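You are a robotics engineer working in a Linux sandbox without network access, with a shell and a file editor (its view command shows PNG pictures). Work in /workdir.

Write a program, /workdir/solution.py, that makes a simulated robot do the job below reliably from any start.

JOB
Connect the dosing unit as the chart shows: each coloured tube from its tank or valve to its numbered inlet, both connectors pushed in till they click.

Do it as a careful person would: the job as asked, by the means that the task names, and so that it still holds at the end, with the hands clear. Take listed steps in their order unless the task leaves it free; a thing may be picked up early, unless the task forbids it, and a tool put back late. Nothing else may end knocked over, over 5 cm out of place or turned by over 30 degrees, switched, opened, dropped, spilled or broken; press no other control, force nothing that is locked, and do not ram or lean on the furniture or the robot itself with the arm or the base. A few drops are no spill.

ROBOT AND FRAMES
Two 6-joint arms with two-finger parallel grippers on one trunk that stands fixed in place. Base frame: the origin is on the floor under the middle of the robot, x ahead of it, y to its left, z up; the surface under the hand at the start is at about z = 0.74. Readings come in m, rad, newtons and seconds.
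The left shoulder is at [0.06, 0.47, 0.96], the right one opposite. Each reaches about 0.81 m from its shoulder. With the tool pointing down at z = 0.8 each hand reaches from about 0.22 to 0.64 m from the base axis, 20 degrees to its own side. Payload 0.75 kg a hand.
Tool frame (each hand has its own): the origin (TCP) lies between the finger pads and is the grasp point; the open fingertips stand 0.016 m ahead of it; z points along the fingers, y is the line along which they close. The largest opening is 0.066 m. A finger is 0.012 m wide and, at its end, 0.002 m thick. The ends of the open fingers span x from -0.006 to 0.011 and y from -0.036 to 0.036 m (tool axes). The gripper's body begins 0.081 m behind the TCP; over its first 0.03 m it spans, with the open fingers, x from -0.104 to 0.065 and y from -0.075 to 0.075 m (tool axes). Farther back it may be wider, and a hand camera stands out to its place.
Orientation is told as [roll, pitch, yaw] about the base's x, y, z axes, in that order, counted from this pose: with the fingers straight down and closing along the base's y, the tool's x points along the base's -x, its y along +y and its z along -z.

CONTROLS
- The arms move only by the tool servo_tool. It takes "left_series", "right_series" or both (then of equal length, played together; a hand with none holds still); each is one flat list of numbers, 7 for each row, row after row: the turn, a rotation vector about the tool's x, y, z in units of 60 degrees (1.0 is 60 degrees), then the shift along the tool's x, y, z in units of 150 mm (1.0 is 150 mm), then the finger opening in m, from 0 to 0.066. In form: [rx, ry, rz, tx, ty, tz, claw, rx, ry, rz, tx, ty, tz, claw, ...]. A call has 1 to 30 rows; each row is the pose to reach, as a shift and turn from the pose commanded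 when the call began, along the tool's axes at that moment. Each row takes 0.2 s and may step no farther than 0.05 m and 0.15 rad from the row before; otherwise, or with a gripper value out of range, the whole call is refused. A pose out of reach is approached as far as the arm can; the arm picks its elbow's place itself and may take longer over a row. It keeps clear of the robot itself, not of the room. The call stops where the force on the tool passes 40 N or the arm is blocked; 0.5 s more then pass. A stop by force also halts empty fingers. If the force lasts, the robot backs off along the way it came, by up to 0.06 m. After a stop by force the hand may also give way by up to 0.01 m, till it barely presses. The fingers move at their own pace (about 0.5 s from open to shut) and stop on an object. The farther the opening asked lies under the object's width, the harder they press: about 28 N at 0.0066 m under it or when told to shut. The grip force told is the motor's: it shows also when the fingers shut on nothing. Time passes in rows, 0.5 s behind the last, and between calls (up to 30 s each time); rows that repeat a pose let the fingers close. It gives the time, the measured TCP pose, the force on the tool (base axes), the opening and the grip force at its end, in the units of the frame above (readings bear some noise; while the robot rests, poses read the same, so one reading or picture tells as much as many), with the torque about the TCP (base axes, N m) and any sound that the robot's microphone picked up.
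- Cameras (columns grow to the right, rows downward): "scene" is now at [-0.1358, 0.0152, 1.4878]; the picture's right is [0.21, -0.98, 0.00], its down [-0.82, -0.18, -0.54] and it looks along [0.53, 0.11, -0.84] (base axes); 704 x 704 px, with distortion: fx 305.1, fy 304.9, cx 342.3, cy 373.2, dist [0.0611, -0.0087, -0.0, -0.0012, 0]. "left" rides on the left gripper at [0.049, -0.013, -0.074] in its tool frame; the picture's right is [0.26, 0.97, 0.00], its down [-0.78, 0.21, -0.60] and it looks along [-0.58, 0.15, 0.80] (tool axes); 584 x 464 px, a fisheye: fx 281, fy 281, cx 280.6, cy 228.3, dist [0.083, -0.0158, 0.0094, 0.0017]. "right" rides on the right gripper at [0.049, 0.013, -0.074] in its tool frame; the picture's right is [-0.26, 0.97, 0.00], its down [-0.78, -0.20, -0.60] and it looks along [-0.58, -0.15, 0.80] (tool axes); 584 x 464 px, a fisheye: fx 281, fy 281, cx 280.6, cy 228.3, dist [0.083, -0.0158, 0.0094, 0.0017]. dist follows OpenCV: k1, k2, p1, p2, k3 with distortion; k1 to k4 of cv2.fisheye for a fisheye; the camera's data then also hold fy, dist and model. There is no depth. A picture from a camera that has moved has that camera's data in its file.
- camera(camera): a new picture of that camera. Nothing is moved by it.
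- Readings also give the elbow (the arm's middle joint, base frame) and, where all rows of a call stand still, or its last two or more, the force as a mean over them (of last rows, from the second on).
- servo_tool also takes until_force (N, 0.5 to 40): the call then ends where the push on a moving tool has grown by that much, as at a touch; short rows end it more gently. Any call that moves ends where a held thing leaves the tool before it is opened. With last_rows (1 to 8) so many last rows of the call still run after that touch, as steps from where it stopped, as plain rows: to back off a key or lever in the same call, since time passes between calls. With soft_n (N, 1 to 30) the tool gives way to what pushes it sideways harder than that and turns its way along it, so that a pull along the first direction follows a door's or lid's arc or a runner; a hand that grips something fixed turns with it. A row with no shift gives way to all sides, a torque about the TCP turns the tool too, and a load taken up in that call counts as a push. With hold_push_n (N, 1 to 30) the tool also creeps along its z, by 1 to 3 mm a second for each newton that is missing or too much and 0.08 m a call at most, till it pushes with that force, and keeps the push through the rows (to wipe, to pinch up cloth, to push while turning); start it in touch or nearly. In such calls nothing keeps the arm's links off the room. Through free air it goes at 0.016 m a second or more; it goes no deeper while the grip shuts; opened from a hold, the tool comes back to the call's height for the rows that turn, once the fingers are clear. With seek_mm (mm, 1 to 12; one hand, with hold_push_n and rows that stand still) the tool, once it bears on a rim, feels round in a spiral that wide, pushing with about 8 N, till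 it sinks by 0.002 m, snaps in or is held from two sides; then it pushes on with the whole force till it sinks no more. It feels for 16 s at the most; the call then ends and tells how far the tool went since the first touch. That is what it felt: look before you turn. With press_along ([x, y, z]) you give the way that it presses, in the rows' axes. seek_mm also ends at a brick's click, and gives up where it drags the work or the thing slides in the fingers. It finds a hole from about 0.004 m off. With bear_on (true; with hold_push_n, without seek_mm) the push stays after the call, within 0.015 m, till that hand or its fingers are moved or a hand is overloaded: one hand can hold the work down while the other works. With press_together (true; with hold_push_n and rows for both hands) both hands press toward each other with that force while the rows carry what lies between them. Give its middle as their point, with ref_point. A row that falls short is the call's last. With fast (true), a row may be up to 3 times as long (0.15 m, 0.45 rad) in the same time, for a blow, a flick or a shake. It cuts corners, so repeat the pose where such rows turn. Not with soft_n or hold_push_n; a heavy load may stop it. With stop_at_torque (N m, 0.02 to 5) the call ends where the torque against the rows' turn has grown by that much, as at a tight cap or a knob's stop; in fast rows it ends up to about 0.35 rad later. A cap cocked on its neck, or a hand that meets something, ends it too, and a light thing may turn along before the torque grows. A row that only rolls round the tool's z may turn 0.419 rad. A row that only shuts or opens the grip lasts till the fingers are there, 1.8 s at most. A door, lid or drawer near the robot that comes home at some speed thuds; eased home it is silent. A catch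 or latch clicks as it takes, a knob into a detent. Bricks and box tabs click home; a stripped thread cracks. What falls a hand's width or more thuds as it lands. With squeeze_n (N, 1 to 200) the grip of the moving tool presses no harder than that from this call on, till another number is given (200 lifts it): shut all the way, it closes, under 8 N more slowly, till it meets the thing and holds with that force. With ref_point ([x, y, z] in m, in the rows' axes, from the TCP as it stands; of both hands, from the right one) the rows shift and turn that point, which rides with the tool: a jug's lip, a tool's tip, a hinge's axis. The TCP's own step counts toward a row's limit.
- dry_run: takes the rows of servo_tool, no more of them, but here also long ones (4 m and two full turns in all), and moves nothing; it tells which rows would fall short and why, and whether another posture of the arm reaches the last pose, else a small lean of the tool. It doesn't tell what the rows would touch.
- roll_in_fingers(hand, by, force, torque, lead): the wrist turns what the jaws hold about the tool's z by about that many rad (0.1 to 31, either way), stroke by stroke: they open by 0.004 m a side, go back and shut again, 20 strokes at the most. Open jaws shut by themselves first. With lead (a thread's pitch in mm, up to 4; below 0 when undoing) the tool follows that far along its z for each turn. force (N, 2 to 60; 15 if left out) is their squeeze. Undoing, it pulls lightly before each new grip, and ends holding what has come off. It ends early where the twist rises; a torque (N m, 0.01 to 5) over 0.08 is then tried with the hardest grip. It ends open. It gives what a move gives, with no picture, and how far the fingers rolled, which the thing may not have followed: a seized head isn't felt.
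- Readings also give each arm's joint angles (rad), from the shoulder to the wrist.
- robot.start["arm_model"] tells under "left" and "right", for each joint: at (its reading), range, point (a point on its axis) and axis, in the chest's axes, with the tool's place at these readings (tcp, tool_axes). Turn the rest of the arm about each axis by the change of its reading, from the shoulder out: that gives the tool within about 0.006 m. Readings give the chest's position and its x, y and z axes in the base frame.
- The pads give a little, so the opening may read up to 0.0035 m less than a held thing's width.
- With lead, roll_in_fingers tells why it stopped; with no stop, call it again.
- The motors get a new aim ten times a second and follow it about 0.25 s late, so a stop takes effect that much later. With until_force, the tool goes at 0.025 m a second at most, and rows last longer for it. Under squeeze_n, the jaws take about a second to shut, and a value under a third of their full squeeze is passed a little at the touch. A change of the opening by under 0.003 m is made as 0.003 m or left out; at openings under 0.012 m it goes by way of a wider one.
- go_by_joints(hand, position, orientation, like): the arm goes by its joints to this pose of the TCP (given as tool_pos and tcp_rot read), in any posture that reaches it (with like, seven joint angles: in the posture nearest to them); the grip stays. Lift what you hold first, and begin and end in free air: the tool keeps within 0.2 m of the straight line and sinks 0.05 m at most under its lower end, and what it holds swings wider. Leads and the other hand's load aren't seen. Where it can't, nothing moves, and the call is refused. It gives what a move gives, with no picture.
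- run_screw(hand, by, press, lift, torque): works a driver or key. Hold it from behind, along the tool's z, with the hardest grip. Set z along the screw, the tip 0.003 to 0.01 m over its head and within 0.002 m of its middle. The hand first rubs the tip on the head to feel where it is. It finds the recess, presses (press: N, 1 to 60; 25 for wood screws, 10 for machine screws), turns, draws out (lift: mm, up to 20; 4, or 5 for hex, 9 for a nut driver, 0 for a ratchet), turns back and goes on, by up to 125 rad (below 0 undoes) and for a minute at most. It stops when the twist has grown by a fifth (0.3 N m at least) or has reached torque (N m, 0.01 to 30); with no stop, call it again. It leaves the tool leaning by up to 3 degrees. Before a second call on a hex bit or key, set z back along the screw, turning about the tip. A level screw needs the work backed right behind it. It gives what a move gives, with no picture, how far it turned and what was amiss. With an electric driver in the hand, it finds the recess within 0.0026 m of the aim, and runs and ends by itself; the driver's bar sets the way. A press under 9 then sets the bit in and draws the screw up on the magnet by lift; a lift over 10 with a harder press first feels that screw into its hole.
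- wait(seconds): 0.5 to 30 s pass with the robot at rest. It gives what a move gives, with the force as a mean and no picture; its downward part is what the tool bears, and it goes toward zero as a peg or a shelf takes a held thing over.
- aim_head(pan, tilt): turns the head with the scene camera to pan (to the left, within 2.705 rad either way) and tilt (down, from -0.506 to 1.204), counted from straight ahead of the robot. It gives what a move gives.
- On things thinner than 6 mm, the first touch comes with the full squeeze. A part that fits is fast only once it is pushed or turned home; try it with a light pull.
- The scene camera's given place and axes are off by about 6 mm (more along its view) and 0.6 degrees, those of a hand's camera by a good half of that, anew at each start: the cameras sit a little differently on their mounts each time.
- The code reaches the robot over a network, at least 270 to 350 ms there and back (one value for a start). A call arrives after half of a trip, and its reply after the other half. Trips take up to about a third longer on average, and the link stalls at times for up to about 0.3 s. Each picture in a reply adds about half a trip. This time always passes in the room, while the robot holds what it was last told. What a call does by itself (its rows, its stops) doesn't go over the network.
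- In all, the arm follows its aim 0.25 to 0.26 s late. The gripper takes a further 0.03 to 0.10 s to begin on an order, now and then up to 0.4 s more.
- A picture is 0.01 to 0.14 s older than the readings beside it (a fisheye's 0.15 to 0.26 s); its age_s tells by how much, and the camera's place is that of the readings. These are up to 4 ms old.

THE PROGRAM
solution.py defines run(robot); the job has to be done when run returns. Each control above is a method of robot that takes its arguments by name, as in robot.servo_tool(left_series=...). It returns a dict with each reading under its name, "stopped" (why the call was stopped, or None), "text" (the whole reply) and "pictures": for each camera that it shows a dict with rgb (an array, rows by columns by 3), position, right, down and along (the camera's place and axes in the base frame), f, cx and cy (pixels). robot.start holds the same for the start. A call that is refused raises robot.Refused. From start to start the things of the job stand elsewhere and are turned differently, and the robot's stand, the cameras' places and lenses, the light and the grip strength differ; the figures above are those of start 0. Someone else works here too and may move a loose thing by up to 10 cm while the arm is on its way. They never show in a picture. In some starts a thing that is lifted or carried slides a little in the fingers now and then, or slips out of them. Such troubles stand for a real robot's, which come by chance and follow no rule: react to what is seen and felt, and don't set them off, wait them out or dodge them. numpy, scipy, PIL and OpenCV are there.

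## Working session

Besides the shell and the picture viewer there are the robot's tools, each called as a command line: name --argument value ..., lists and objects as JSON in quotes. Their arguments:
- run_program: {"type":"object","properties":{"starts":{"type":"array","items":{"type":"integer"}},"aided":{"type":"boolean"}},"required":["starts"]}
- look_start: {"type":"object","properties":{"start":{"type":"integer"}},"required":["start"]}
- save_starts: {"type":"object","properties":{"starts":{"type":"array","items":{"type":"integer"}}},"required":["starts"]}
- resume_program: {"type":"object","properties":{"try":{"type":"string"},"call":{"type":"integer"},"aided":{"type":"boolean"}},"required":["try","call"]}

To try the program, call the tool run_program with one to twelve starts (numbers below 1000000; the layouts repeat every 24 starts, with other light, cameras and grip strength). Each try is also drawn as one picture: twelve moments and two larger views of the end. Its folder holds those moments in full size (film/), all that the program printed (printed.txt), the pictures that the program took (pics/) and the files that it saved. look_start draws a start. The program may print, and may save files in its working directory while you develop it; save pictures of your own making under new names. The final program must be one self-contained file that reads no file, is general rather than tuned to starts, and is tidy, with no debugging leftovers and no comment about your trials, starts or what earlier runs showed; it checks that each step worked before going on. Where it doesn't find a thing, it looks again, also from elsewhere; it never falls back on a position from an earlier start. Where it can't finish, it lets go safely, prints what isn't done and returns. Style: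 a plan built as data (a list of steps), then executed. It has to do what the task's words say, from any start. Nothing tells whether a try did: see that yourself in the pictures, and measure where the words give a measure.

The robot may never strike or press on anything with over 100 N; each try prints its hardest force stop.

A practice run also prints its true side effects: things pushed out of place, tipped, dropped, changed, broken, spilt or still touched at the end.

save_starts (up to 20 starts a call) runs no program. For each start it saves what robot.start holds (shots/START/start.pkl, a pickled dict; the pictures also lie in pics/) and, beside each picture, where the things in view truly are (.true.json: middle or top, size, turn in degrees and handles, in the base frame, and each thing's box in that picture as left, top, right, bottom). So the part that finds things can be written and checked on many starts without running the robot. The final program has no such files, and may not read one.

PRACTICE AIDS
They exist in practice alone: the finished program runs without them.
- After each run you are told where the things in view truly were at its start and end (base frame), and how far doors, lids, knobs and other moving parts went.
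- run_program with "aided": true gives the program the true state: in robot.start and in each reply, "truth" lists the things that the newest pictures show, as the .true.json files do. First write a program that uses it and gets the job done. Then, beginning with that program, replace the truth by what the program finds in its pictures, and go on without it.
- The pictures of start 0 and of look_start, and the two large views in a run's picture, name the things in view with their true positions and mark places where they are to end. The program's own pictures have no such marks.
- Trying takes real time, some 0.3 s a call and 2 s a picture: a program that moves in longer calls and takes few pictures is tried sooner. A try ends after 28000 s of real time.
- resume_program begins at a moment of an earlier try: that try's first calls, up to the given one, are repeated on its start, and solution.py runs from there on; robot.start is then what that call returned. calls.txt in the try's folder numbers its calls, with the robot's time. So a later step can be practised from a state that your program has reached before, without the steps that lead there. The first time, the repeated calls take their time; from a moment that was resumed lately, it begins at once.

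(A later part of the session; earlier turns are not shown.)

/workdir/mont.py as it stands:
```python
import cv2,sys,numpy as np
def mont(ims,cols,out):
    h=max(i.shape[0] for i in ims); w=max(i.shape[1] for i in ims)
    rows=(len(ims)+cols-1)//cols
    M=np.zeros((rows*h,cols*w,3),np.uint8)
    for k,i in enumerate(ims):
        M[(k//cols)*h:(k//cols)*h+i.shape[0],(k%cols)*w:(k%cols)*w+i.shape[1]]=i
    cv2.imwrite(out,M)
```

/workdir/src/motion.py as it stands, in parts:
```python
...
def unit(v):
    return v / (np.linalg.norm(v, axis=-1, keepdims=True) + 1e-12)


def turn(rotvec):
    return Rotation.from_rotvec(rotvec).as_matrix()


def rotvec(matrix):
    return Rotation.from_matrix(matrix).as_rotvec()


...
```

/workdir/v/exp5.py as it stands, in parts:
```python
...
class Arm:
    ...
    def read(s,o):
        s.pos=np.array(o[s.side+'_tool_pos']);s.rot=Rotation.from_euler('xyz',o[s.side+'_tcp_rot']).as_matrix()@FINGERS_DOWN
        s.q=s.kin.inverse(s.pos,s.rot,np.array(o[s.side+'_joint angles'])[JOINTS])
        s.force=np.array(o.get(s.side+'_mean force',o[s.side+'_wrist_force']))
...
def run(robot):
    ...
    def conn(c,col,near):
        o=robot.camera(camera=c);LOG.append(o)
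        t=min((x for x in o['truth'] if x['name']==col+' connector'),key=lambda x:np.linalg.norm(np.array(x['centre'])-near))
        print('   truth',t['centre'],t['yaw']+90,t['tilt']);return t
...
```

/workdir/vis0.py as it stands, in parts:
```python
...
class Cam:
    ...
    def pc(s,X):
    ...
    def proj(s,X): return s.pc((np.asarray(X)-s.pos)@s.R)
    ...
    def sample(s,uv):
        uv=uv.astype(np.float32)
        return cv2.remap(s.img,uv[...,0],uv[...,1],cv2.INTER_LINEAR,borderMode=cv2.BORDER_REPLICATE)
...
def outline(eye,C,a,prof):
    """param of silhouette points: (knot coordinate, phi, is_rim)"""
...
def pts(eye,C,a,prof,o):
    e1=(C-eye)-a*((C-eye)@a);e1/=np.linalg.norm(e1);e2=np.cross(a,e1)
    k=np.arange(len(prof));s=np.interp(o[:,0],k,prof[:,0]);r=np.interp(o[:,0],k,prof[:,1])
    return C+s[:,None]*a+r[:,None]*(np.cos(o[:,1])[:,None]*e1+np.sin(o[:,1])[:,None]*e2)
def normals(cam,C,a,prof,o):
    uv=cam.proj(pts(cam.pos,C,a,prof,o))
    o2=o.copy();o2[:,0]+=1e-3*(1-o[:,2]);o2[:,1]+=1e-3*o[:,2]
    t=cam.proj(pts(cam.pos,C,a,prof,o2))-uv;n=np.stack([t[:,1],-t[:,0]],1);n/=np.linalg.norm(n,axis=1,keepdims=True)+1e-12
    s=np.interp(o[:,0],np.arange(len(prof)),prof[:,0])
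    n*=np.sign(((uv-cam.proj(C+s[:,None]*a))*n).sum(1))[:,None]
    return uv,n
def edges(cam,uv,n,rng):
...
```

View /workdir/v/a.png

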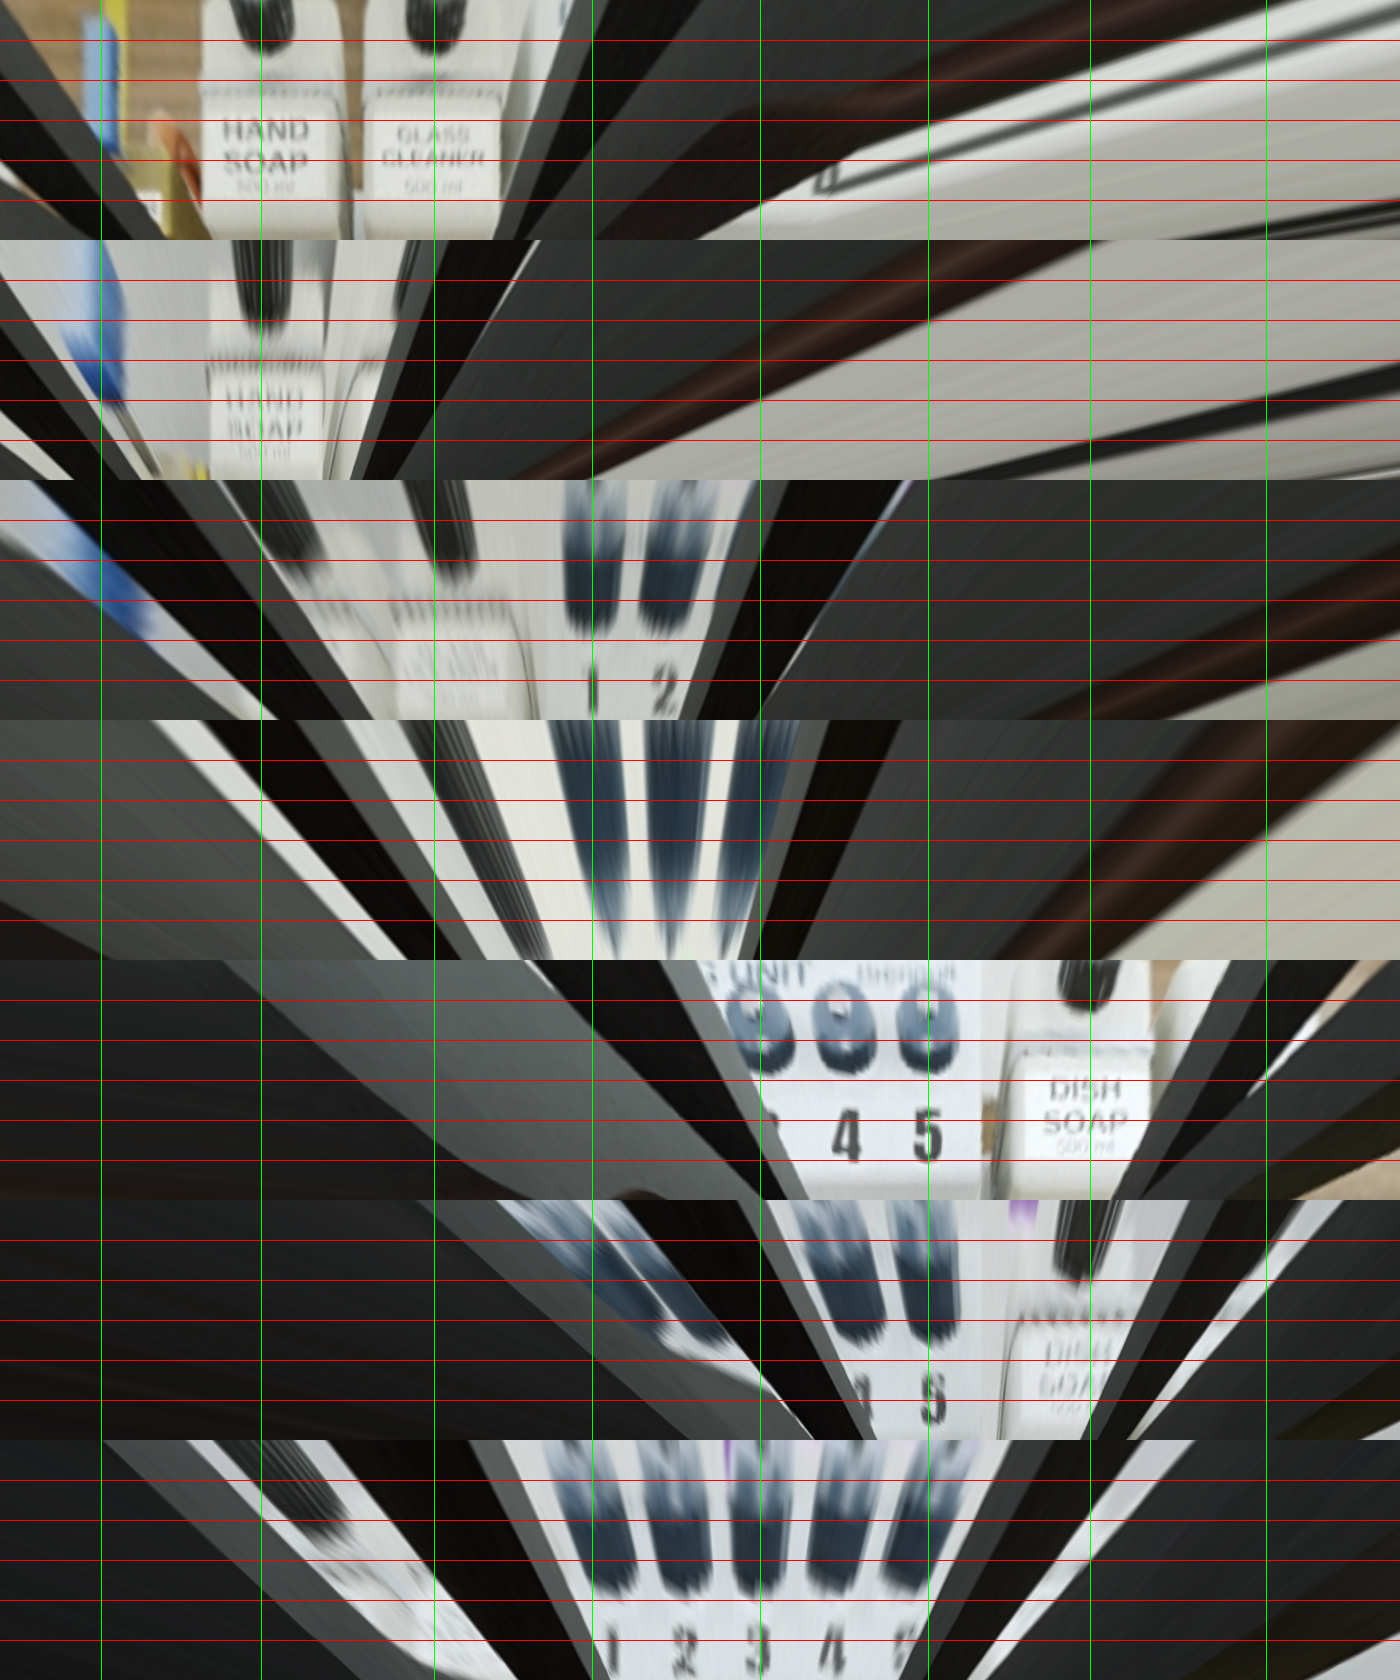

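```bash
cd /workdir && cat > core0.py <<'E'
import numpy as np, cv2, pickle
from scipy.spatial.transform import Rotation
from scipy import ndimage
exec(open('/workdir/src/motion.py').read())
from vis0 import Cam
PY=[.329,.2493,.1627,.084,.042,0,-.042,-.084,-.165,-.253]
# centre, u, v, half sizes, ink area mm2
MARKS=[(np.array([0,y,0.]),Y,Z,4.5,4.5,63) for y in PY]
MARKS+=[(np.array([0,y,-.027]),Y,Z,6,10,0) for y in PY[3:8]]
MARKS+=[(np.array([.0224,y,.025]),Y,X,7,14,0) for y in PY[3:8]]
MARKS+=[(np.array([.075,y,.042]),None,None,13,13,0) for y in PY[1:3]+PY[8:]]
P3=np.array([m[0] for m in MARKS])
def darkmap(cam,k=17):
    g=cv2.GaussianBlur(cam.img.max(2),(0,0),.8)
    c=cv2.morphologyEx(g,cv2.MORPH_CLOSE,cv2.getStructuringElement(cv2.MORPH_ELLIPSE,(k,k)))
    return (c-g)/(c+30)
def measure(cam,i,P=None,margin=7):
    c,u,v,a,b,A=MARKS[i];c=c if P is None else P
    d=unit(c-cam.pos)
    if u is None: u=unit(np.cross(Z,d));v=np.cross(d,u)
    if abs(np.cross(u,v)@d)<.25: return
    gv,gu=np.mgrid[-b-margin:b+margin+.1:.5,-a-margin:a+margin+.1:.5]
    uv=cam.proj(c+(gu[...,None]*u+gv[...,None]*v)*1e-3)
    if uv.min()<0 or uv[...,0].max()>cam.img.shape[1]-1 or uv[...,1].max()>cam.img.shape[0]-1: return
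    g=cam.sample(uv).max(2);white=np.percentile(g,70)
    core=(np.abs(gu)<a+margin/2)&(np.abs(gv)<b+margin/2);dark=g[core].min()
    if dark>.7*white or white<35: return
    lab,n=ndimage.label(g<.6*white+.4*dark)
    edge=np.ones(g.shape,bool);edge[1:-1,1:-1]=0
    best=None
    for k in set(range(1,n+1))-set(lab[edge]):
        m=lab==k
        if best is None or m.sum()>best.sum(): best=m
    if best is None or best.sum()<80: return
    m=ndimage.binary_dilation(best,iterations=3)
    ring=ndimage.binary_dilation(m,iterations=2)&~m;white=np.median(g[ring])
    w=((white-g)/(white-dark)).clip(0,.8)*m/.8
    S=w.sum();mu=(w*gu).sum()/S;mv=(w*gv).sum()/S
    su=np.sqrt((w*(gu-mu)**2).sum()/S);sv=np.sqrt((w*(gv-mv)**2).sum()/S)
    return cam.proj(c+(mu*u+mv*v)*1e-3),S/4,su,sv,np.linalg.norm(c-cam.pos),np.percentile(g[ring],5)/white
E
cat > t2.py <<'E'
from core0 import *
from mont import mont
from scipy.optimize import least_squares
import itertools
def findunit(cam):
    D=cv2.GaussianBlur(darkmap(cam,13),(0,0),1.2)
    best=(-1,)
    for yaw in np.radians(np.arange(-8,9,1)):
        R=turn(Z*yaw);gx,gy=np.mgrid[.45:.6:.003,-.2:.2:.003]
        O=np.stack([gx,gy,gx*0+.7858],-1).reshape(-1,1,3)
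        uv=cam.proj(O+P3@R.T).astype(np.float32)
        s=np.sqrt(cv2.remap(D,uv[...,0],uv[...,1],cv2.INTER_LINEAR).clip(0,.3)).sum(1)
        if s.max()>best[0]: best=(s.max(),O[s.argmax(),0],yaw)
    return best
def coarse(cam):
    D=cv2.GaussianBlur(darkmap(cam,21),(0,0),2.5);D=D-cv2.GaussianBlur(D,(0,0),8)
    r=np.radians(np.array(list(itertools.product(np.arange(-8,8.1,.8),repeat=3))))
    loc=np.einsum('kj,njl->nkl',P3-cam.pos,turn(r)@cam.R)
    uv=cam.pc(loc).astype(np.float32)
    s=cv2.remap(D,uv[...,0],uv[...,1],cv2.INTER_LINEAR).sum(1)
    cam.R=turn(r[s.argmax()])@cam.R
def refine(cam,p0,R0):
    for margin in (10,8,6,5):
        M={i:measure(cam,i,margin=margin) for i in range(len(MARKS))};M={i:m for i,m in M.items() if m}
        idx=list(M);uv=np.array([M[i][0] for i in idx]).reshape(-1,2)
        def f(x):
            cam.pos=p0+x[:3];cam.R=turn(x[3:])@R0
            return np.r_[(cam.proj(P3[idx])-uv).ravel(),x/([.012]*3+[.1]*3)]
        r=least_squares(f,np.r_[cam.pos-p0,rotvec(cam.R@R0.T)],loss='cauchy',f_scale=margin/4,x_scale=[.001]*3+[.01]*3);res=f(r.x)
    return M,res[:-6]
if __name__=='__main__':
  OUT={};ims=[]
  for st in (0,4,6,8,15,23):
    L=pickle.load(open(f'runs/012_start{st}/log.pkl','rb'))
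    sc=[Cam(o['pictures']['scene']) for o in L[1:] if 'scene' in o.get('pictures',{})][0]
    s,O,yaw=findunit(sc);print(st,s,O,np.degrees(yaw));RU=turn(Z*yaw)
    OUT[st]=[]
    for o in L[1:]:
        if 'pose' not in o: continue
        c=Cam(o['pictures'][o['pose'][0]]);c.nom=(c.pos.copy(),c.R.copy());c.pos=RU.T@(c.pos-O);c.R=RU.T@c.R;p0,R0=c.pos.copy(),c.R.copy()
        coarse(c);M,res=refine(c,p0,R0)
        print(' ',o['pose'][0],len(M),np.round(np.median(np.abs(res)),2),np.round((c.pos-p0)*1e3,1),np.round(np.degrees(rotvec(c.R@R0.T)),1))
        OUT[st].append((o['pose'],c,M,(O,RU)))
  pickle.dump(OUT,open('t2.pkl','wb'))
E
time python3 t2.py
```

```text
0 10.856628 [0.534  0.007  0.7858] 0.0
  left 17 0.07 [ 9.3  7.3 -6. ] [-2.   0.8  2.4]
  left 14 0.36 [ 5.5  1.6 -3.8] [-1.2  0.2  4. ]
  left 11 0.35 [16.2  8.2  0.2] [-2.   2.6  2.4]
  left 8 0.32 [  4.4  -8.6 -11. ] [ 0.2 -1.7  6.4]
  left 4 0.38 [ 10.1   7.8 -10.2] [-3.  -0.8  2.4]
  left 9 0.4 [  2.1   6.  -12.2] [-1.8 -2.7  3. ]
  left 10 0.22 [  1.6   4.8 -13.3] [-2.  -1.2  2.5]
  right 10 0.11 [4.6 0.7 1.4] [-3.5 -3.1  4.6]
  right 10 0.06 [4.5 3.9 2. ] [-3.5 -2.3  4.8]
  right 13 0.08 [3.  4.  1.3] [-3.3 -1.9  5. ]
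  right 10 0.19 [3.2 6.5 1.2] [-3.4 -1.9  4.4]
  right 2 0.05 [2.9 2.2 1.6] [-3.9 -3.   4.6]
  right 6 0.31 [-5.6  2.9 -7.8] [-4.2 -5.5  5. ]
  right 3 0.32 [ 0.2 -1.6 -3.8] [-4.4 -4.5  5.3]
4 10.969498 [ 0.528  -0.14    0.7858] 6.000000000000001
  left 11 0.39 [-36.8   9.2 -15.3] [-0.8 -3.8  4.1]
  left 7 0.37 [-12.7 -25.9  15.5] [-0.9  3.7  4.1]
  left 8 0.59 [ 19.5 -20.9 -17.5] [-5.   2.5 -2.3]
  left 2 0.06 [-9.3  4.3 -0.3] [1.3 3.1 6. ]
  left 1 1.35 [ 0.  0. -0.] [0. 0. 0.]
  left 2 0.08 [-5.9 11.1 -1.5] [-1.1  5.3  2.9]
  left 0 nan [0. 0. 0.] [ 0. -0. -0.]
  right 7 0.21 [  4.1 -27.7  -3.2] [0.3 2.8 1.8]
  right 7 0.25 [  7.5 -31.6  -5.5] [-0.5  3.   1.7]
  right 2 0.05 [-5.9 -3.1  0.4] [-5.6  1.8  9.7]
  right 7 0.69 [ 8.7 13.8 -8.5] [-1.1  3.8  0.9]
  right 5 0.13 [32.  -4.4 -9.7] [5.9 3.5 7.8]
  right 7 0.29 [12.6 18.3 -0.1] [-0.1  2.7  0.7]
  right 10 0.32 [  9.8  11.2 -13.4] [1.2 1.4 3. ]
6 11.871733 [0.531  0.007  0.7858] 0.0
  left 10 0.08 [12.4  0.8 -4. ] [0.3 0.9 2.1]
  left 11 0.37 [ 7.5 -7.1 -2.4] [ 1.1 -1.1  4.4]
  left 10 0.31 [19.4  1.1  5.2] [-0.   2.6  2.2]
  left 7 0.25 [14.1  4.6 -3.4] [-0.  -1.5  2.4]
  left 3 0.03 [ 6.  -2.9 -6.9] [-0.3  1.4  1. ]
  left 5 0.09 [11.3  1.7 -6.1] [ 0.2 -0.1  2. ]
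  left 5 0.06 [ 7.9  1.2 -7.9] [0.1 0.4 1.8]
  right 10 0.2 [-4.  -1.4  5.7] [-2.3  0.7 -1. ]
  right 11 0.17 [ 1.7 -0.5  4.5] [-2.4  1.  -1.6]
  right 12 0.13 [ 3.3 -1.9  2.4] [-2.3  0.7 -1.6]
  right 8 0.15 [-0.6  5.3 -0.9] [-2.5 -0.1 -1.6]
  right 1 0.01 [-2.4  1.9 -0.2] [ 1.1  1.6 11.2]
  right 6 0.25 [ 2.8  0.1 12. ] [-2.2  3.5 -1.2]
  right 6 0.32 [-6.5 -2.9  5.6] [-1.9  0.7 -0.7]
8 11.514418 [0.537  0.064  0.7858] 0.0
  left 13 0.12 [8.7 7.5 0.8] [-2.6 -0.7  1.9]
  left 14 0.18 [ 4.8  5.5 -0.3] [-3.1 -1.   1.4]
  left 10 0.15 [3.4 6.5 1.3] [-3.1  0.1  1. ]
  left 13 0.26 [7.6 2.6 3.3] [-2.5 -0.9  2. ]
  left 6 0.36 [ 8.7 -0.8 -2.9] [-0.6 -1.8  4. ]
  left 11 0.22 [ 5.4  6.1 -2.8] [-2.5 -2.4  1.8]
  left 10 0.12 [ 8.1  6.6 -1. ] [-2.3 -1.2  2.2]
  right 4 0.2 [-1.9 -1.5 -5. ] [-0.5 -2.4  4.5]
  right 15 0.27 [11.7  7.9  3.4] [-2.   1.   2.4]
  right 15 0.34 [16.8  5.5  4.9] [-1.8  0.7  2.4]
  right 8 0.19 [9.3 7.3 0.1] [-1.7  1.4  2.6]
  right 1 0.01 [ 1.3 -2.9  0.4] [-0.8 -0.9 -9.7]
  right 7 0.73 [ 3.4  8.4 -9. ] [-1.4 -3.6  3.1]
  right 0 nan [0. 0. 0.] [-0. -0.  0.]
15 10.767623 [ 0.528  -0.098   0.7858] 1.0
  left 11 0.08 [-9.2 -6.8  0.9] [-1.  -0.6 -0.6]
  left 14 0.24 [-6.2 -6.7  5.3] [-0.6  1.2 -0.5]
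  left 15 0.52 [-2.6 -4.7  8.1] [-0.6  1.7 -0.6]
  left 4 0.35 [-1.5 -1.7  4.6] [-1.8  2.3 -2. ]
  left 3 0.25 [-16.4  11.8  -2.6] [-1.6 -4.1 -2.9]
  left 4 0.09 [-9.  -7.   3.1] [-1.  -0.3 -0.4]
  left 3 0.11 [-3.  -4.6  1.6] [-1.5 -0.  -0.8]
  right 16 0.16 [-2.4 -0.1 -3. ] [ 0.3 -1.6 -0.7]
  right 15 0.19 [1.2 1.2 0.8] [ 0.8 -0.4 -0.3]
  right 7 0.08 [-1.7  0.9 -0.3] [ 0.9 -0.3  0.1]
  right 8 0.19 [ 0.6 -0.5  0.3] [ 0.8 -1.3 -0. ]
  right 8 0.34 [-7.6 10.8 -1.7] [-1.7 -1.8 -2.9]
  right 10 0.29 [ 1.3  2.8 -0.4] [ 0.  -1.  -0.9]
  right 13 0.17 [-0.7 -0.9 -1.6] [ 0.1 -1.2 -0.7]
23 10.992953 [0.522  0.007  0.7858] 0.0
  left 12 0.14 [-7.3  1.3  0.3] [-3.7  0.2 -0.2]
  left 12 0.24 [-5.5  2.5  5.8] [-3.1  3.2 -0.5]
  left 10 0.25 [-4.7  3.4  9.2] [-3.   3.3 -0.3]
  left 9 0.39 [-7.6  1.5  2.8] [-3.1  3.1 -0.4]
  left 5 0.1 [-2.1  3.4  1.2] [-2.5 -1.6  2. ]
  left 7 0.67 [-16.4  -7.6  -1.5] [-2.1 -2.1  2.1]
  left 10 0.1 [-4.9  0.5  0.8] [-3.7 -0.3  0.1]
  right 4 0.43 [-9.2  1.2 -3.7] [-2.  -1.   2.6]
  right 12 0.21 [ 6.1 -1.1 -0.4] [-2.6  1.1  2.2]
  right 14 0.14 [ 7.3 -0.  -0.7] [-2.7  0.1  2. ]
  right 7 0.18 [ 2.2 -3.5 -4.7] [-2.5  1.   2. ]
  right 3 0.35 [  6.2 -17.4 -34.9] [ 2.2 -7.1  9.2]
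  right 6 0.19 [-1.3 -2.8 -8.2] [-1.8 -0.9  3. ]
  right 3 0.34 [-3.1 -0.8 -5.3] [-2.5 -0.7  3.9]
numpy/_core/fromnumeric.py:3860: RuntimeWarning: Mean of empty slice.
  return _methods._mean(a, axis=axis, dtype=dtype,
numpy/_core/_methods.py:144: RuntimeWarning: invalid value encountered in scalar divide
  ret = ret.dtype.type(ret / rcount)

real	0m11.121s
user	0m10.055s
sys	0m1.345s
```

```bash
cd /workdir && cat > t3.py <<'E'
from core0 import *
from mont import mont
ims=[]
for st in (0,4,6,8,15,23):
    L=pickle.load(open(f'runs/012_start{st}/log.pkl','rb'))
    c=[Cam(o['pictures']['scene']) for o in L[1:] if 'scene' in o.get('pictures',{})][0]
    y,x=np.meshgrid(np.arange(.45,-.45,-.001),np.arange(.7,.2,-.001))
    im=c.sample(c.proj(np.stack([x,y,x*0+.7858],-1)))[...,::-1].clip(0,255).astype(np.uint8).copy()
    for yy in np.arange(-.4,.41,.1): cv2.line(im,(int((.45-yy)/.001),150),(int((.45-yy)/.001),160),(0,0,255),1)
    ims.append(im)
mont(ims,2,'v/a.png')
E
python3 t3.py
```

```text
(no output)
```

View /workdir/v/a.png

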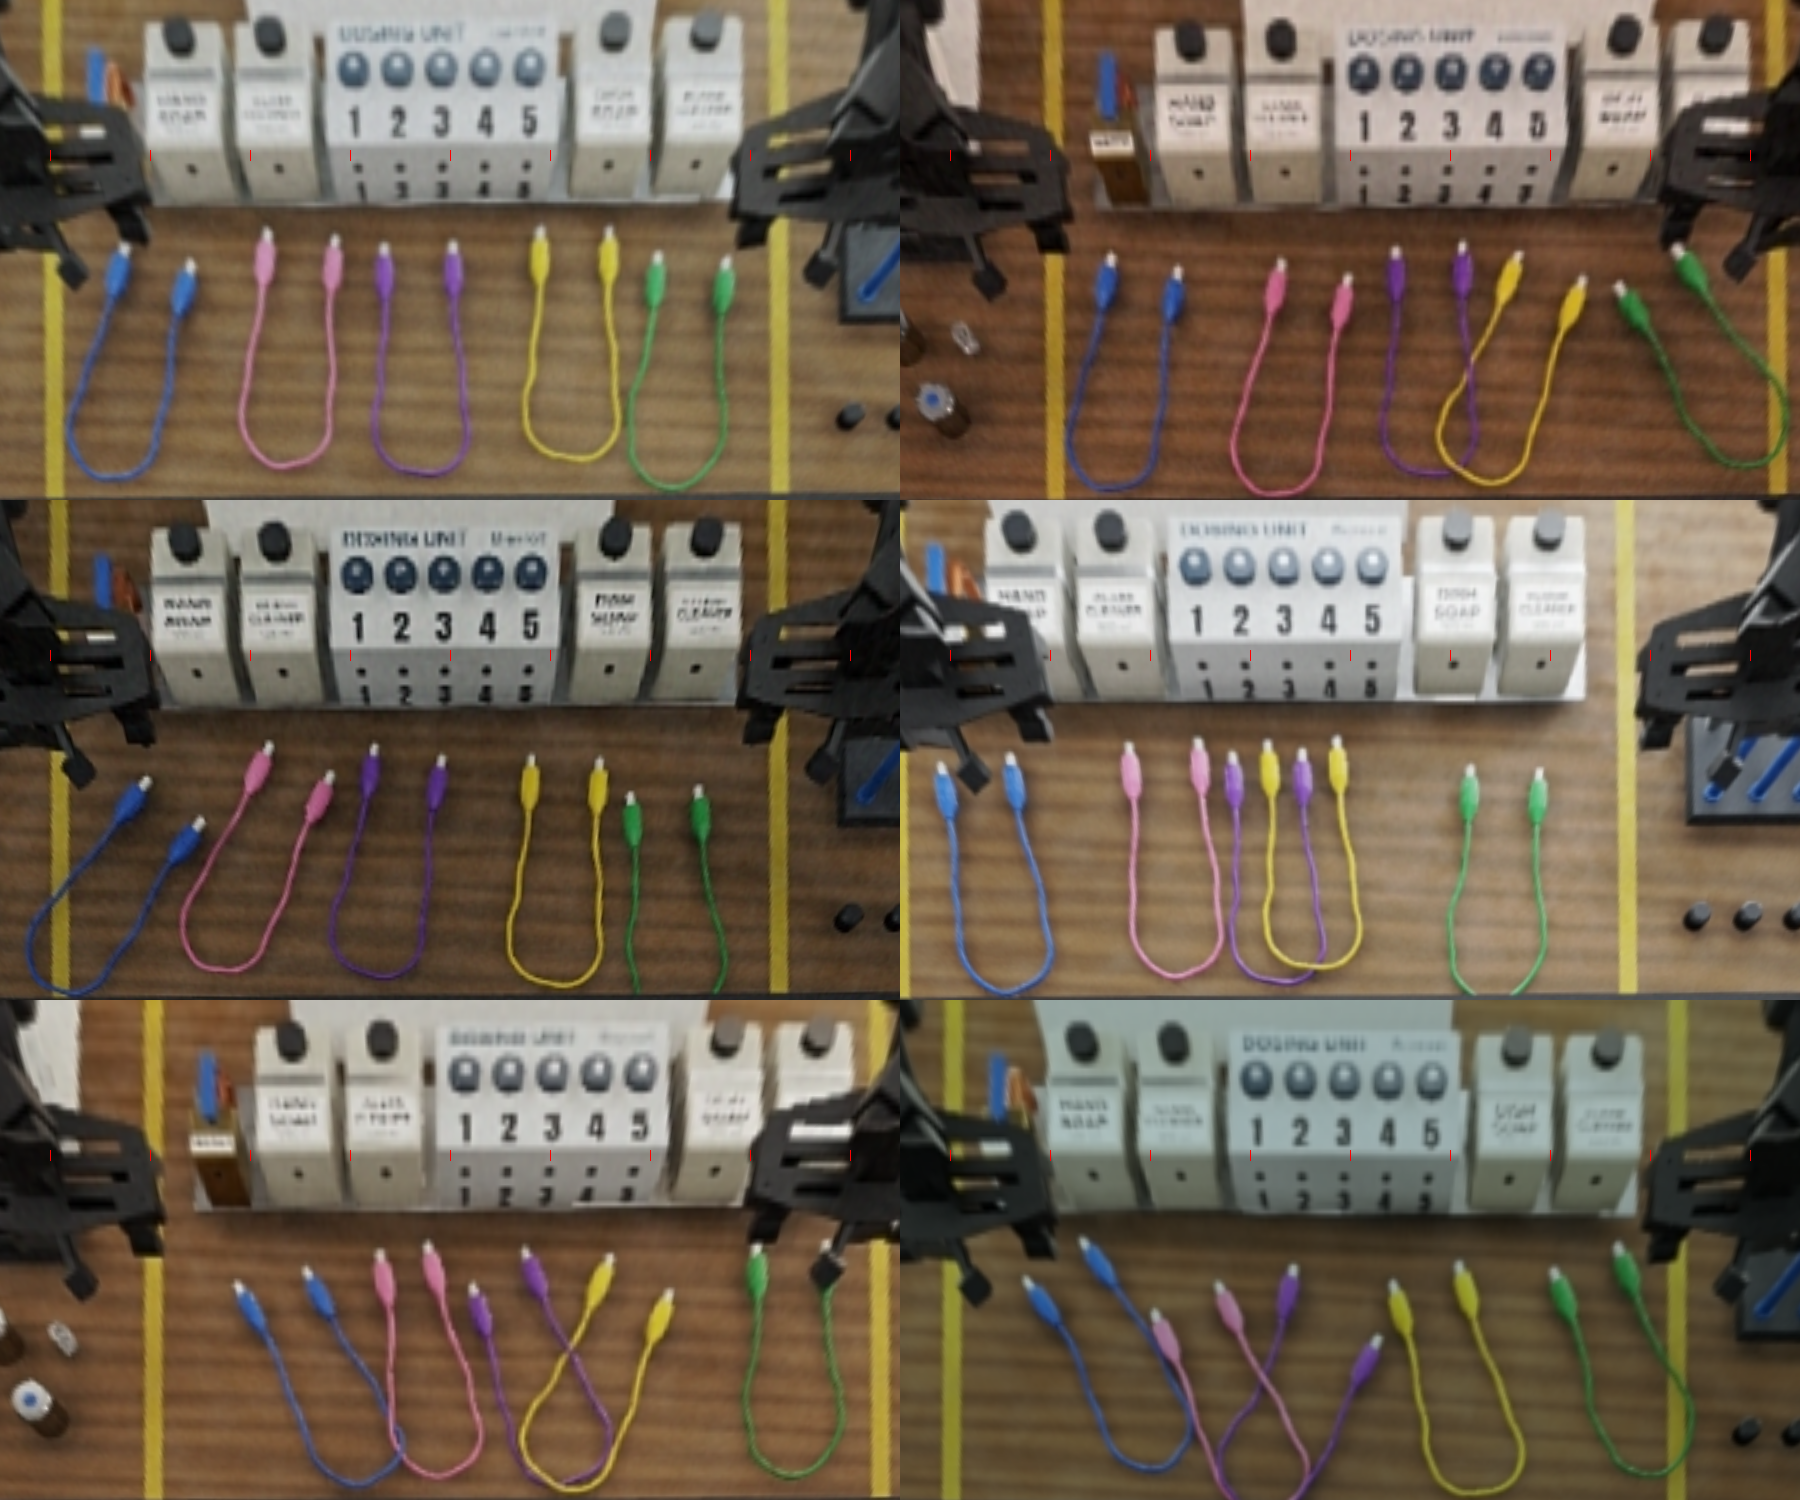

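```bash
cd /workdir && cat > t4.py <<'E'
from core0 import *
import json,t2
from vis0 import outline,pts,normals,edges
from scipy.optimize import least_squares
from scipy.sparse import lil_matrix
np.set_printoptions(precision=2,suppress=True,linewidth=200)
PROF=np.array([[-28.58,3.89],[-22.68,5.1],[-16.05,8.7],[12.63,8.7],[12.64,4.11],[27.88,4.11],[28.58,3.5]])*1e-3
SH={0:0,4:-.1,6:0,8:.05,15:-.1,23:0}
CAMS=[];CON={};ORG={}
def refine(cam,p0,R0,sp,sr,con,margins):
    for margin in margins:
        M={i:measure(cam,i,margin=margin) for i in range(len(MARKS))};M={i:m for i,m in M.items() if m}
        if margin<8: M={i:m for i,m in M.items() if np.linalg.norm(cam.proj(P3[i])-m[0])*m[4]/281<(.003 if i<20 else .006)}
        idx=list(M);uv=np.array([M[i][0] for i in idx]).reshape(-1,2);W=np.where(np.array(idx)<20,1,.2)[:,None]
        obs=[]
        for k,(C,a) in enumerate(con):
            if margin>7 or np.linalg.norm(C-cam.pos)>.28 or unit(C-cam.pos)@cam.R[:,2]<.4: continue
            o=outline(cam.pos,C,a,PROF);o=o[o[:,0]>0][::2]
            u,n=normals(cam,C,a,PROF,o);e,ok=edges(cam,u,n,margin-3)
            if ok.mean()>.6: obs.append((k,o[ok],n[ok],e[ok]))
        def f(x):
            cam.pos=p0+x[:3];cam.R=turn(x[3:])@R0
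            return np.concatenate([((cam.proj(P3[idx])-uv)*W).ravel(),x/([sp]*3+[sr]*3)*.3]+[.15*((cam.proj(pts(cam.pos,*con[k],PROF,o))-e)*n).sum(1) for k,o,n,e in obs])
        r=least_squares(f,np.r_[cam.pos-p0,rotvec(cam.R@R0.T)],loss='cauchy',f_scale=margin/8,x_scale=[.001]*3+[.01]*3);res=f(r.x)
    return M,obs
for st in SH:
    L=pickle.load(open(f'runs/012_start{st}/log.pkl','rb'))
    O=np.array([.5257,.005+SH[st],.7858]);ORG[st]=O
    T=[x for x in json.load(open(f'shots/{st}/pics/000_scene.true.json'))['things'] if 'connector' in x['name']]
    CON[st]=[(np.array(x['centre'])+[0,0,.0003]-O,turn(Z*np.radians(x['yaw']+90))@X) for x in T]
    for side in('left','right'):
        cs=[]
        for o in L[1:]:
            if 'pose' in o and o['pose'][0]==side:
                c=Cam(o['pictures'][side]);c.pos=c.pos-O;c.nom=(c.pos.copy(),c.R.copy());c.pose=o['pose'];c.st=st;cs.append(c)
        best=None
        for c in cs[:3]:
            t2.coarse(c);M,_=refine(c,*c.nom,.006,.1,[],(10,8,6,5))
            if best is None or len(M)>best[0]: best=(len(M),c.pos-c.nom[0],c.R@c.nom[1].T)
        for c in cs:
            c.pos=c.nom[0]+best[1];c.R=best[2]@c.nom[1]
            c.M,c.obs=refine(c,c.pos.copy(),c.R.copy(),.002,.015,CON[st],(10,8,7,6,5,5))
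            print(st,side,len(c.M),len(c.obs),(c.pos-c.nom[0])*1e3,np.degrees(rotvec(c.R@c.nom[1].T)))
            CAMS.append(c)
pickle.dump((CAMS,CON,ORG),open('t4.pkl','wb'))
E
time python3 t4.py
```

```text
0 left 17 0 [ 2.31  5.57 -5.11] [-2.06  1.02  2.36]
0 left 15 5 [ 3.    6.75 -3.44] [-2.03  1.07  2.47]
0 left 11 4 [ 4.81  5.91 -3.61] [-2.    1.31  2.49]
0 left 7 2 [ 1.72  7.58 -2.65] [-2.05  1.03  2.31]
0 left 3 3 [ 4.08  3.29 -5.67] [-2.11  0.56  2.59]
0 left 8 4 [ 0.76  4.76 -4.16] [-1.85  0.28  2.93]
0 left 10 0 [ 2.67  4.49 -5.47] [-2.15  0.95  2.36]
0 right 1 0 [-5.44  1.25  0.91] [-5.66 -0.55  4.67]
0 right 11 5 [-4.33  1.85  0.79] [-3.45 -2.57  4.84]
0 right 13 3 [-7.11  2.04 -1.96] [-3.35 -2.81  5.  ]
0 right 10 3 [-5.66  4.17  0.51] [-3.39 -2.08  4.41]
0 right 2 2 [ 0.28 -1.71  2.04] [-3.41 -2.11  5.19]
0 right 6 4 [-3.48  0.03  1.14] [-3.61 -1.87  5.38]
0 right 3 0 [-5.06  0.73  2.31] [-4.25 -3.11  4.22]
4 left 15 0 [-0.51 -4.19 -1.71] [-0.36 -1.78 -1.25]
4 left 13 0 [-2.79 -6.12  0.31] [-0.74 -1.2  -1.67]
4 left 14 0 [ 1.27 -7.3  10.85] [-0.72  2.53 -1.82]
4 left 7 1 [-4.14 -6.38 -0.75] [-0.42 -1.83 -1.44]
4 left 2 3 [-2.18 -4.   -2.32] [ 0.54 -1.86 -1.45]
4 left 3 1 [-1.89 -5.2  -3.28] [-0.09 -1.81 -1.9 ]
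4 left 11 0 [-0.01 -3.89 -2.27] [-0.04 -1.9  -1.08]
4 right 14 1 [ 4.36 -5.   -3.19] [ 0.58  3.77 -3.07]
4 right 12 4 [ 12.07 -10.68  -4.09] [-0.32  3.33 -3.99]
4 right 1 0 [ 2.87 -6.51 -4.22] [-0.03  5.62 -4.99]
4 right 8 3 [ 11.   -14.2   -4.56] [-0.1   3.73 -3.21]
4 right 5 4 [ 4.05 -3.11 -2.2 ] [ 2.36  3.34 -2.79]
4 right 9 2 [ 7.2  -8.19 -3.32] [ 0.9   3.19 -3.84]
4 right 11 0 [ 2.68 -3.4  -2.42] [ 1.32  3.87 -2.74]
6 left 10 0 [19.34 -0.66  8.14] [0.35 4.07 2.09]
6 left 12 0 [20.81  0.64 11.11] [-0.13  4.3   2.2 ]
6 left 10 0 [18.   -1.08 11.19] [0.09 4.54 2.23]
6 left 7 0 [20.1   3.58 10.46] [-0.15  3.41  2.31]
6 left 0 0 [20.41  0.61 10.63] [-0.13  4.15  2.21]
6 left 5 1 [12.67  0.52  0.82] [0.11 2.67 1.8 ]
6 left 7 0 [19.63 -0.59  8.42] [0.16 4.59 1.81]
6 right 10 1 [-6.21 -4.27  7.2 ] [-2.2   1.23 -0.8 ]
6 right 11 3 [-5.02 -2.59  1.78] [-2.37  0.29 -1.55]
6 right 12 1 [-3.1  -3.87  0.34] [-2.26  0.09 -1.57]
6 right 8 3 [-4.34  3.01  0.9 ] [-2.46  0.52 -1.55]
6 right 2 0 [-13.72  -4.26   5.31] [-1.7   0.7  -0.94]
6 right 6 0 [-1.87 -2.1  12.59] [-2.21  3.73 -1.14]
6 right 6 0 [-12.58  -4.57   5.96] [-1.99  0.68 -0.76]
8 left 13 0 [-4.48 -1.81 -1.19] [-2.55 -1.15  1.94]
8 left 14 6 [-5.08 -3.4   1.81] [-3.09 -0.43  1.39]
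8 left 10 6 [-6.24 -2.56  3.25] [-3.04  0.77  1.05]
8 left 13 4 [-4.28 -3.84  2.4 ] [-2.84 -1.12  1.51]
8 left 5 4 [-0.94 -2.25  1.2 ] [-1.54 -0.59  2.57]
8 left 11 6 [-2.36 -3.97  2.84] [-2.29 -0.68  2.07]
8 left 10 0 [-3.96 -2.41 -2.19] [-2.28 -1.41  2.12]
8 right 3 0 [ 1.15 -3.28  5.71] [-0.85  0.87  3.38]
8 right 14 4 [ 1.18 -1.78  2.51] [-1.87  0.99  2.52]
8 right 15 2 [ 3.95 -3.05  3.17] [-1.83  0.14  2.25]
8 right 0 1 [ 6.8  -2.71  4.82] [-1.56  0.18  3.28]
8 right 1 2 [ 4.14 -1.46  6.58] [-0.96  0.35  2.67]
8 right 6 0 [ 6.56 -2.43  0.52] [-0.45  1.08  3.58]
8 right 0 0 [ 6.09 -3.51  4.43] [-1.79  0.66  2.47]
15 left 11 0 [-5.15 -0.43  3.75] [-0.94 -0.08 -1.41]
15 left 14 5 [-7.37  0.76  2.86] [-0.69  0.49 -1.71]
15 left 15 3 [-6.52  0.96  5.04] [-0.54  0.46 -1.39]
15 left 4 3 [-5.8  -1.1   3.32] [-0.91  1.33 -1.95]
15 left 0 0 [-6.07 -0.19  4.41] [-0.63  0.95 -1.58]
15 left 4 3 [-7.52 -1.23  1.82] [-0.86 -0.9  -1.36]
15 left 10 0 [-4.86 -0.78  4.02] [-0.93 -0.42 -1.25]
15 right 15 1 [-3.85  6.47 -1.05] [ 0.36 -0.97 -1.56]
15 right 15 4 [-1.35  7.54  0.28] [ 0.81 -0.54 -1.33]
15 right 7 4 [-4.02  7.58 -0.69] [ 0.85 -0.44 -1.03]
15 right 8 3 [-0.48  7.42 -0.62] [ 0.55 -1.46 -1.43]
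15 right 7 3 [-3.04  4.35 -0.6 ] [ 0.36 -0.03 -1.32]
15 right 10 3 [-1.52  6.56 -0.98] [ 0.35 -0.8  -1.39]
15 right 13 0 [-4.54  6.21 -0.16] [ 0.2  -0.79 -1.69]
23 left 12 1 [-3.83 -0.74  0.3 ] [-3.7   0.2  -0.18]
23 left 12 3 [-5.56 -0.11  0.69] [-3.07  1.71 -0.42]
23 left 10 2 [-4.81  0.4   3.45] [-3.05  1.55 -0.17]
23 left 9 2 [-5.24 -0.09  0.68] [-3.24  2.38 -0.46]
23 left 1 0 [-3.21 -1.28  0.32] [-3.6   1.75 -3.19]
23 left 6 2 [-3.   -0.53  1.64] [-3.45  0.14  0.42]
23 left 10 0 [-1.99 -1.49  0.73] [-3.66 -0.36  0.1 ]
23 right 3 0 [ 5.16 -0.99 -1.48] [-1.98  0.64  2.76]
23 right 11 2 [ 8.31 -3.15 -2.45] [-2.65  0.52  2.18]
23 right 14 2 [ 9.87 -2.04 -2.3 ] [-2.67 -0.45  1.98]
23 right 7 2 [ 7.26 -6.19 -2.36] [-2.36  1.73  2.16]
23 right 0 0 [10.19 -2.04 -1.87] [-2.67 -0.31  1.98]
23 right 5 3 [ 6.75 -2.92 -3.82] [-1.82  0.93  2.76]
23 right 0 0 [10.19 -2.04 -1.87] [-2.67 -0.31  1.98]
real	0m17.610s
user	0m16.863s
sys	0m0.911s
```

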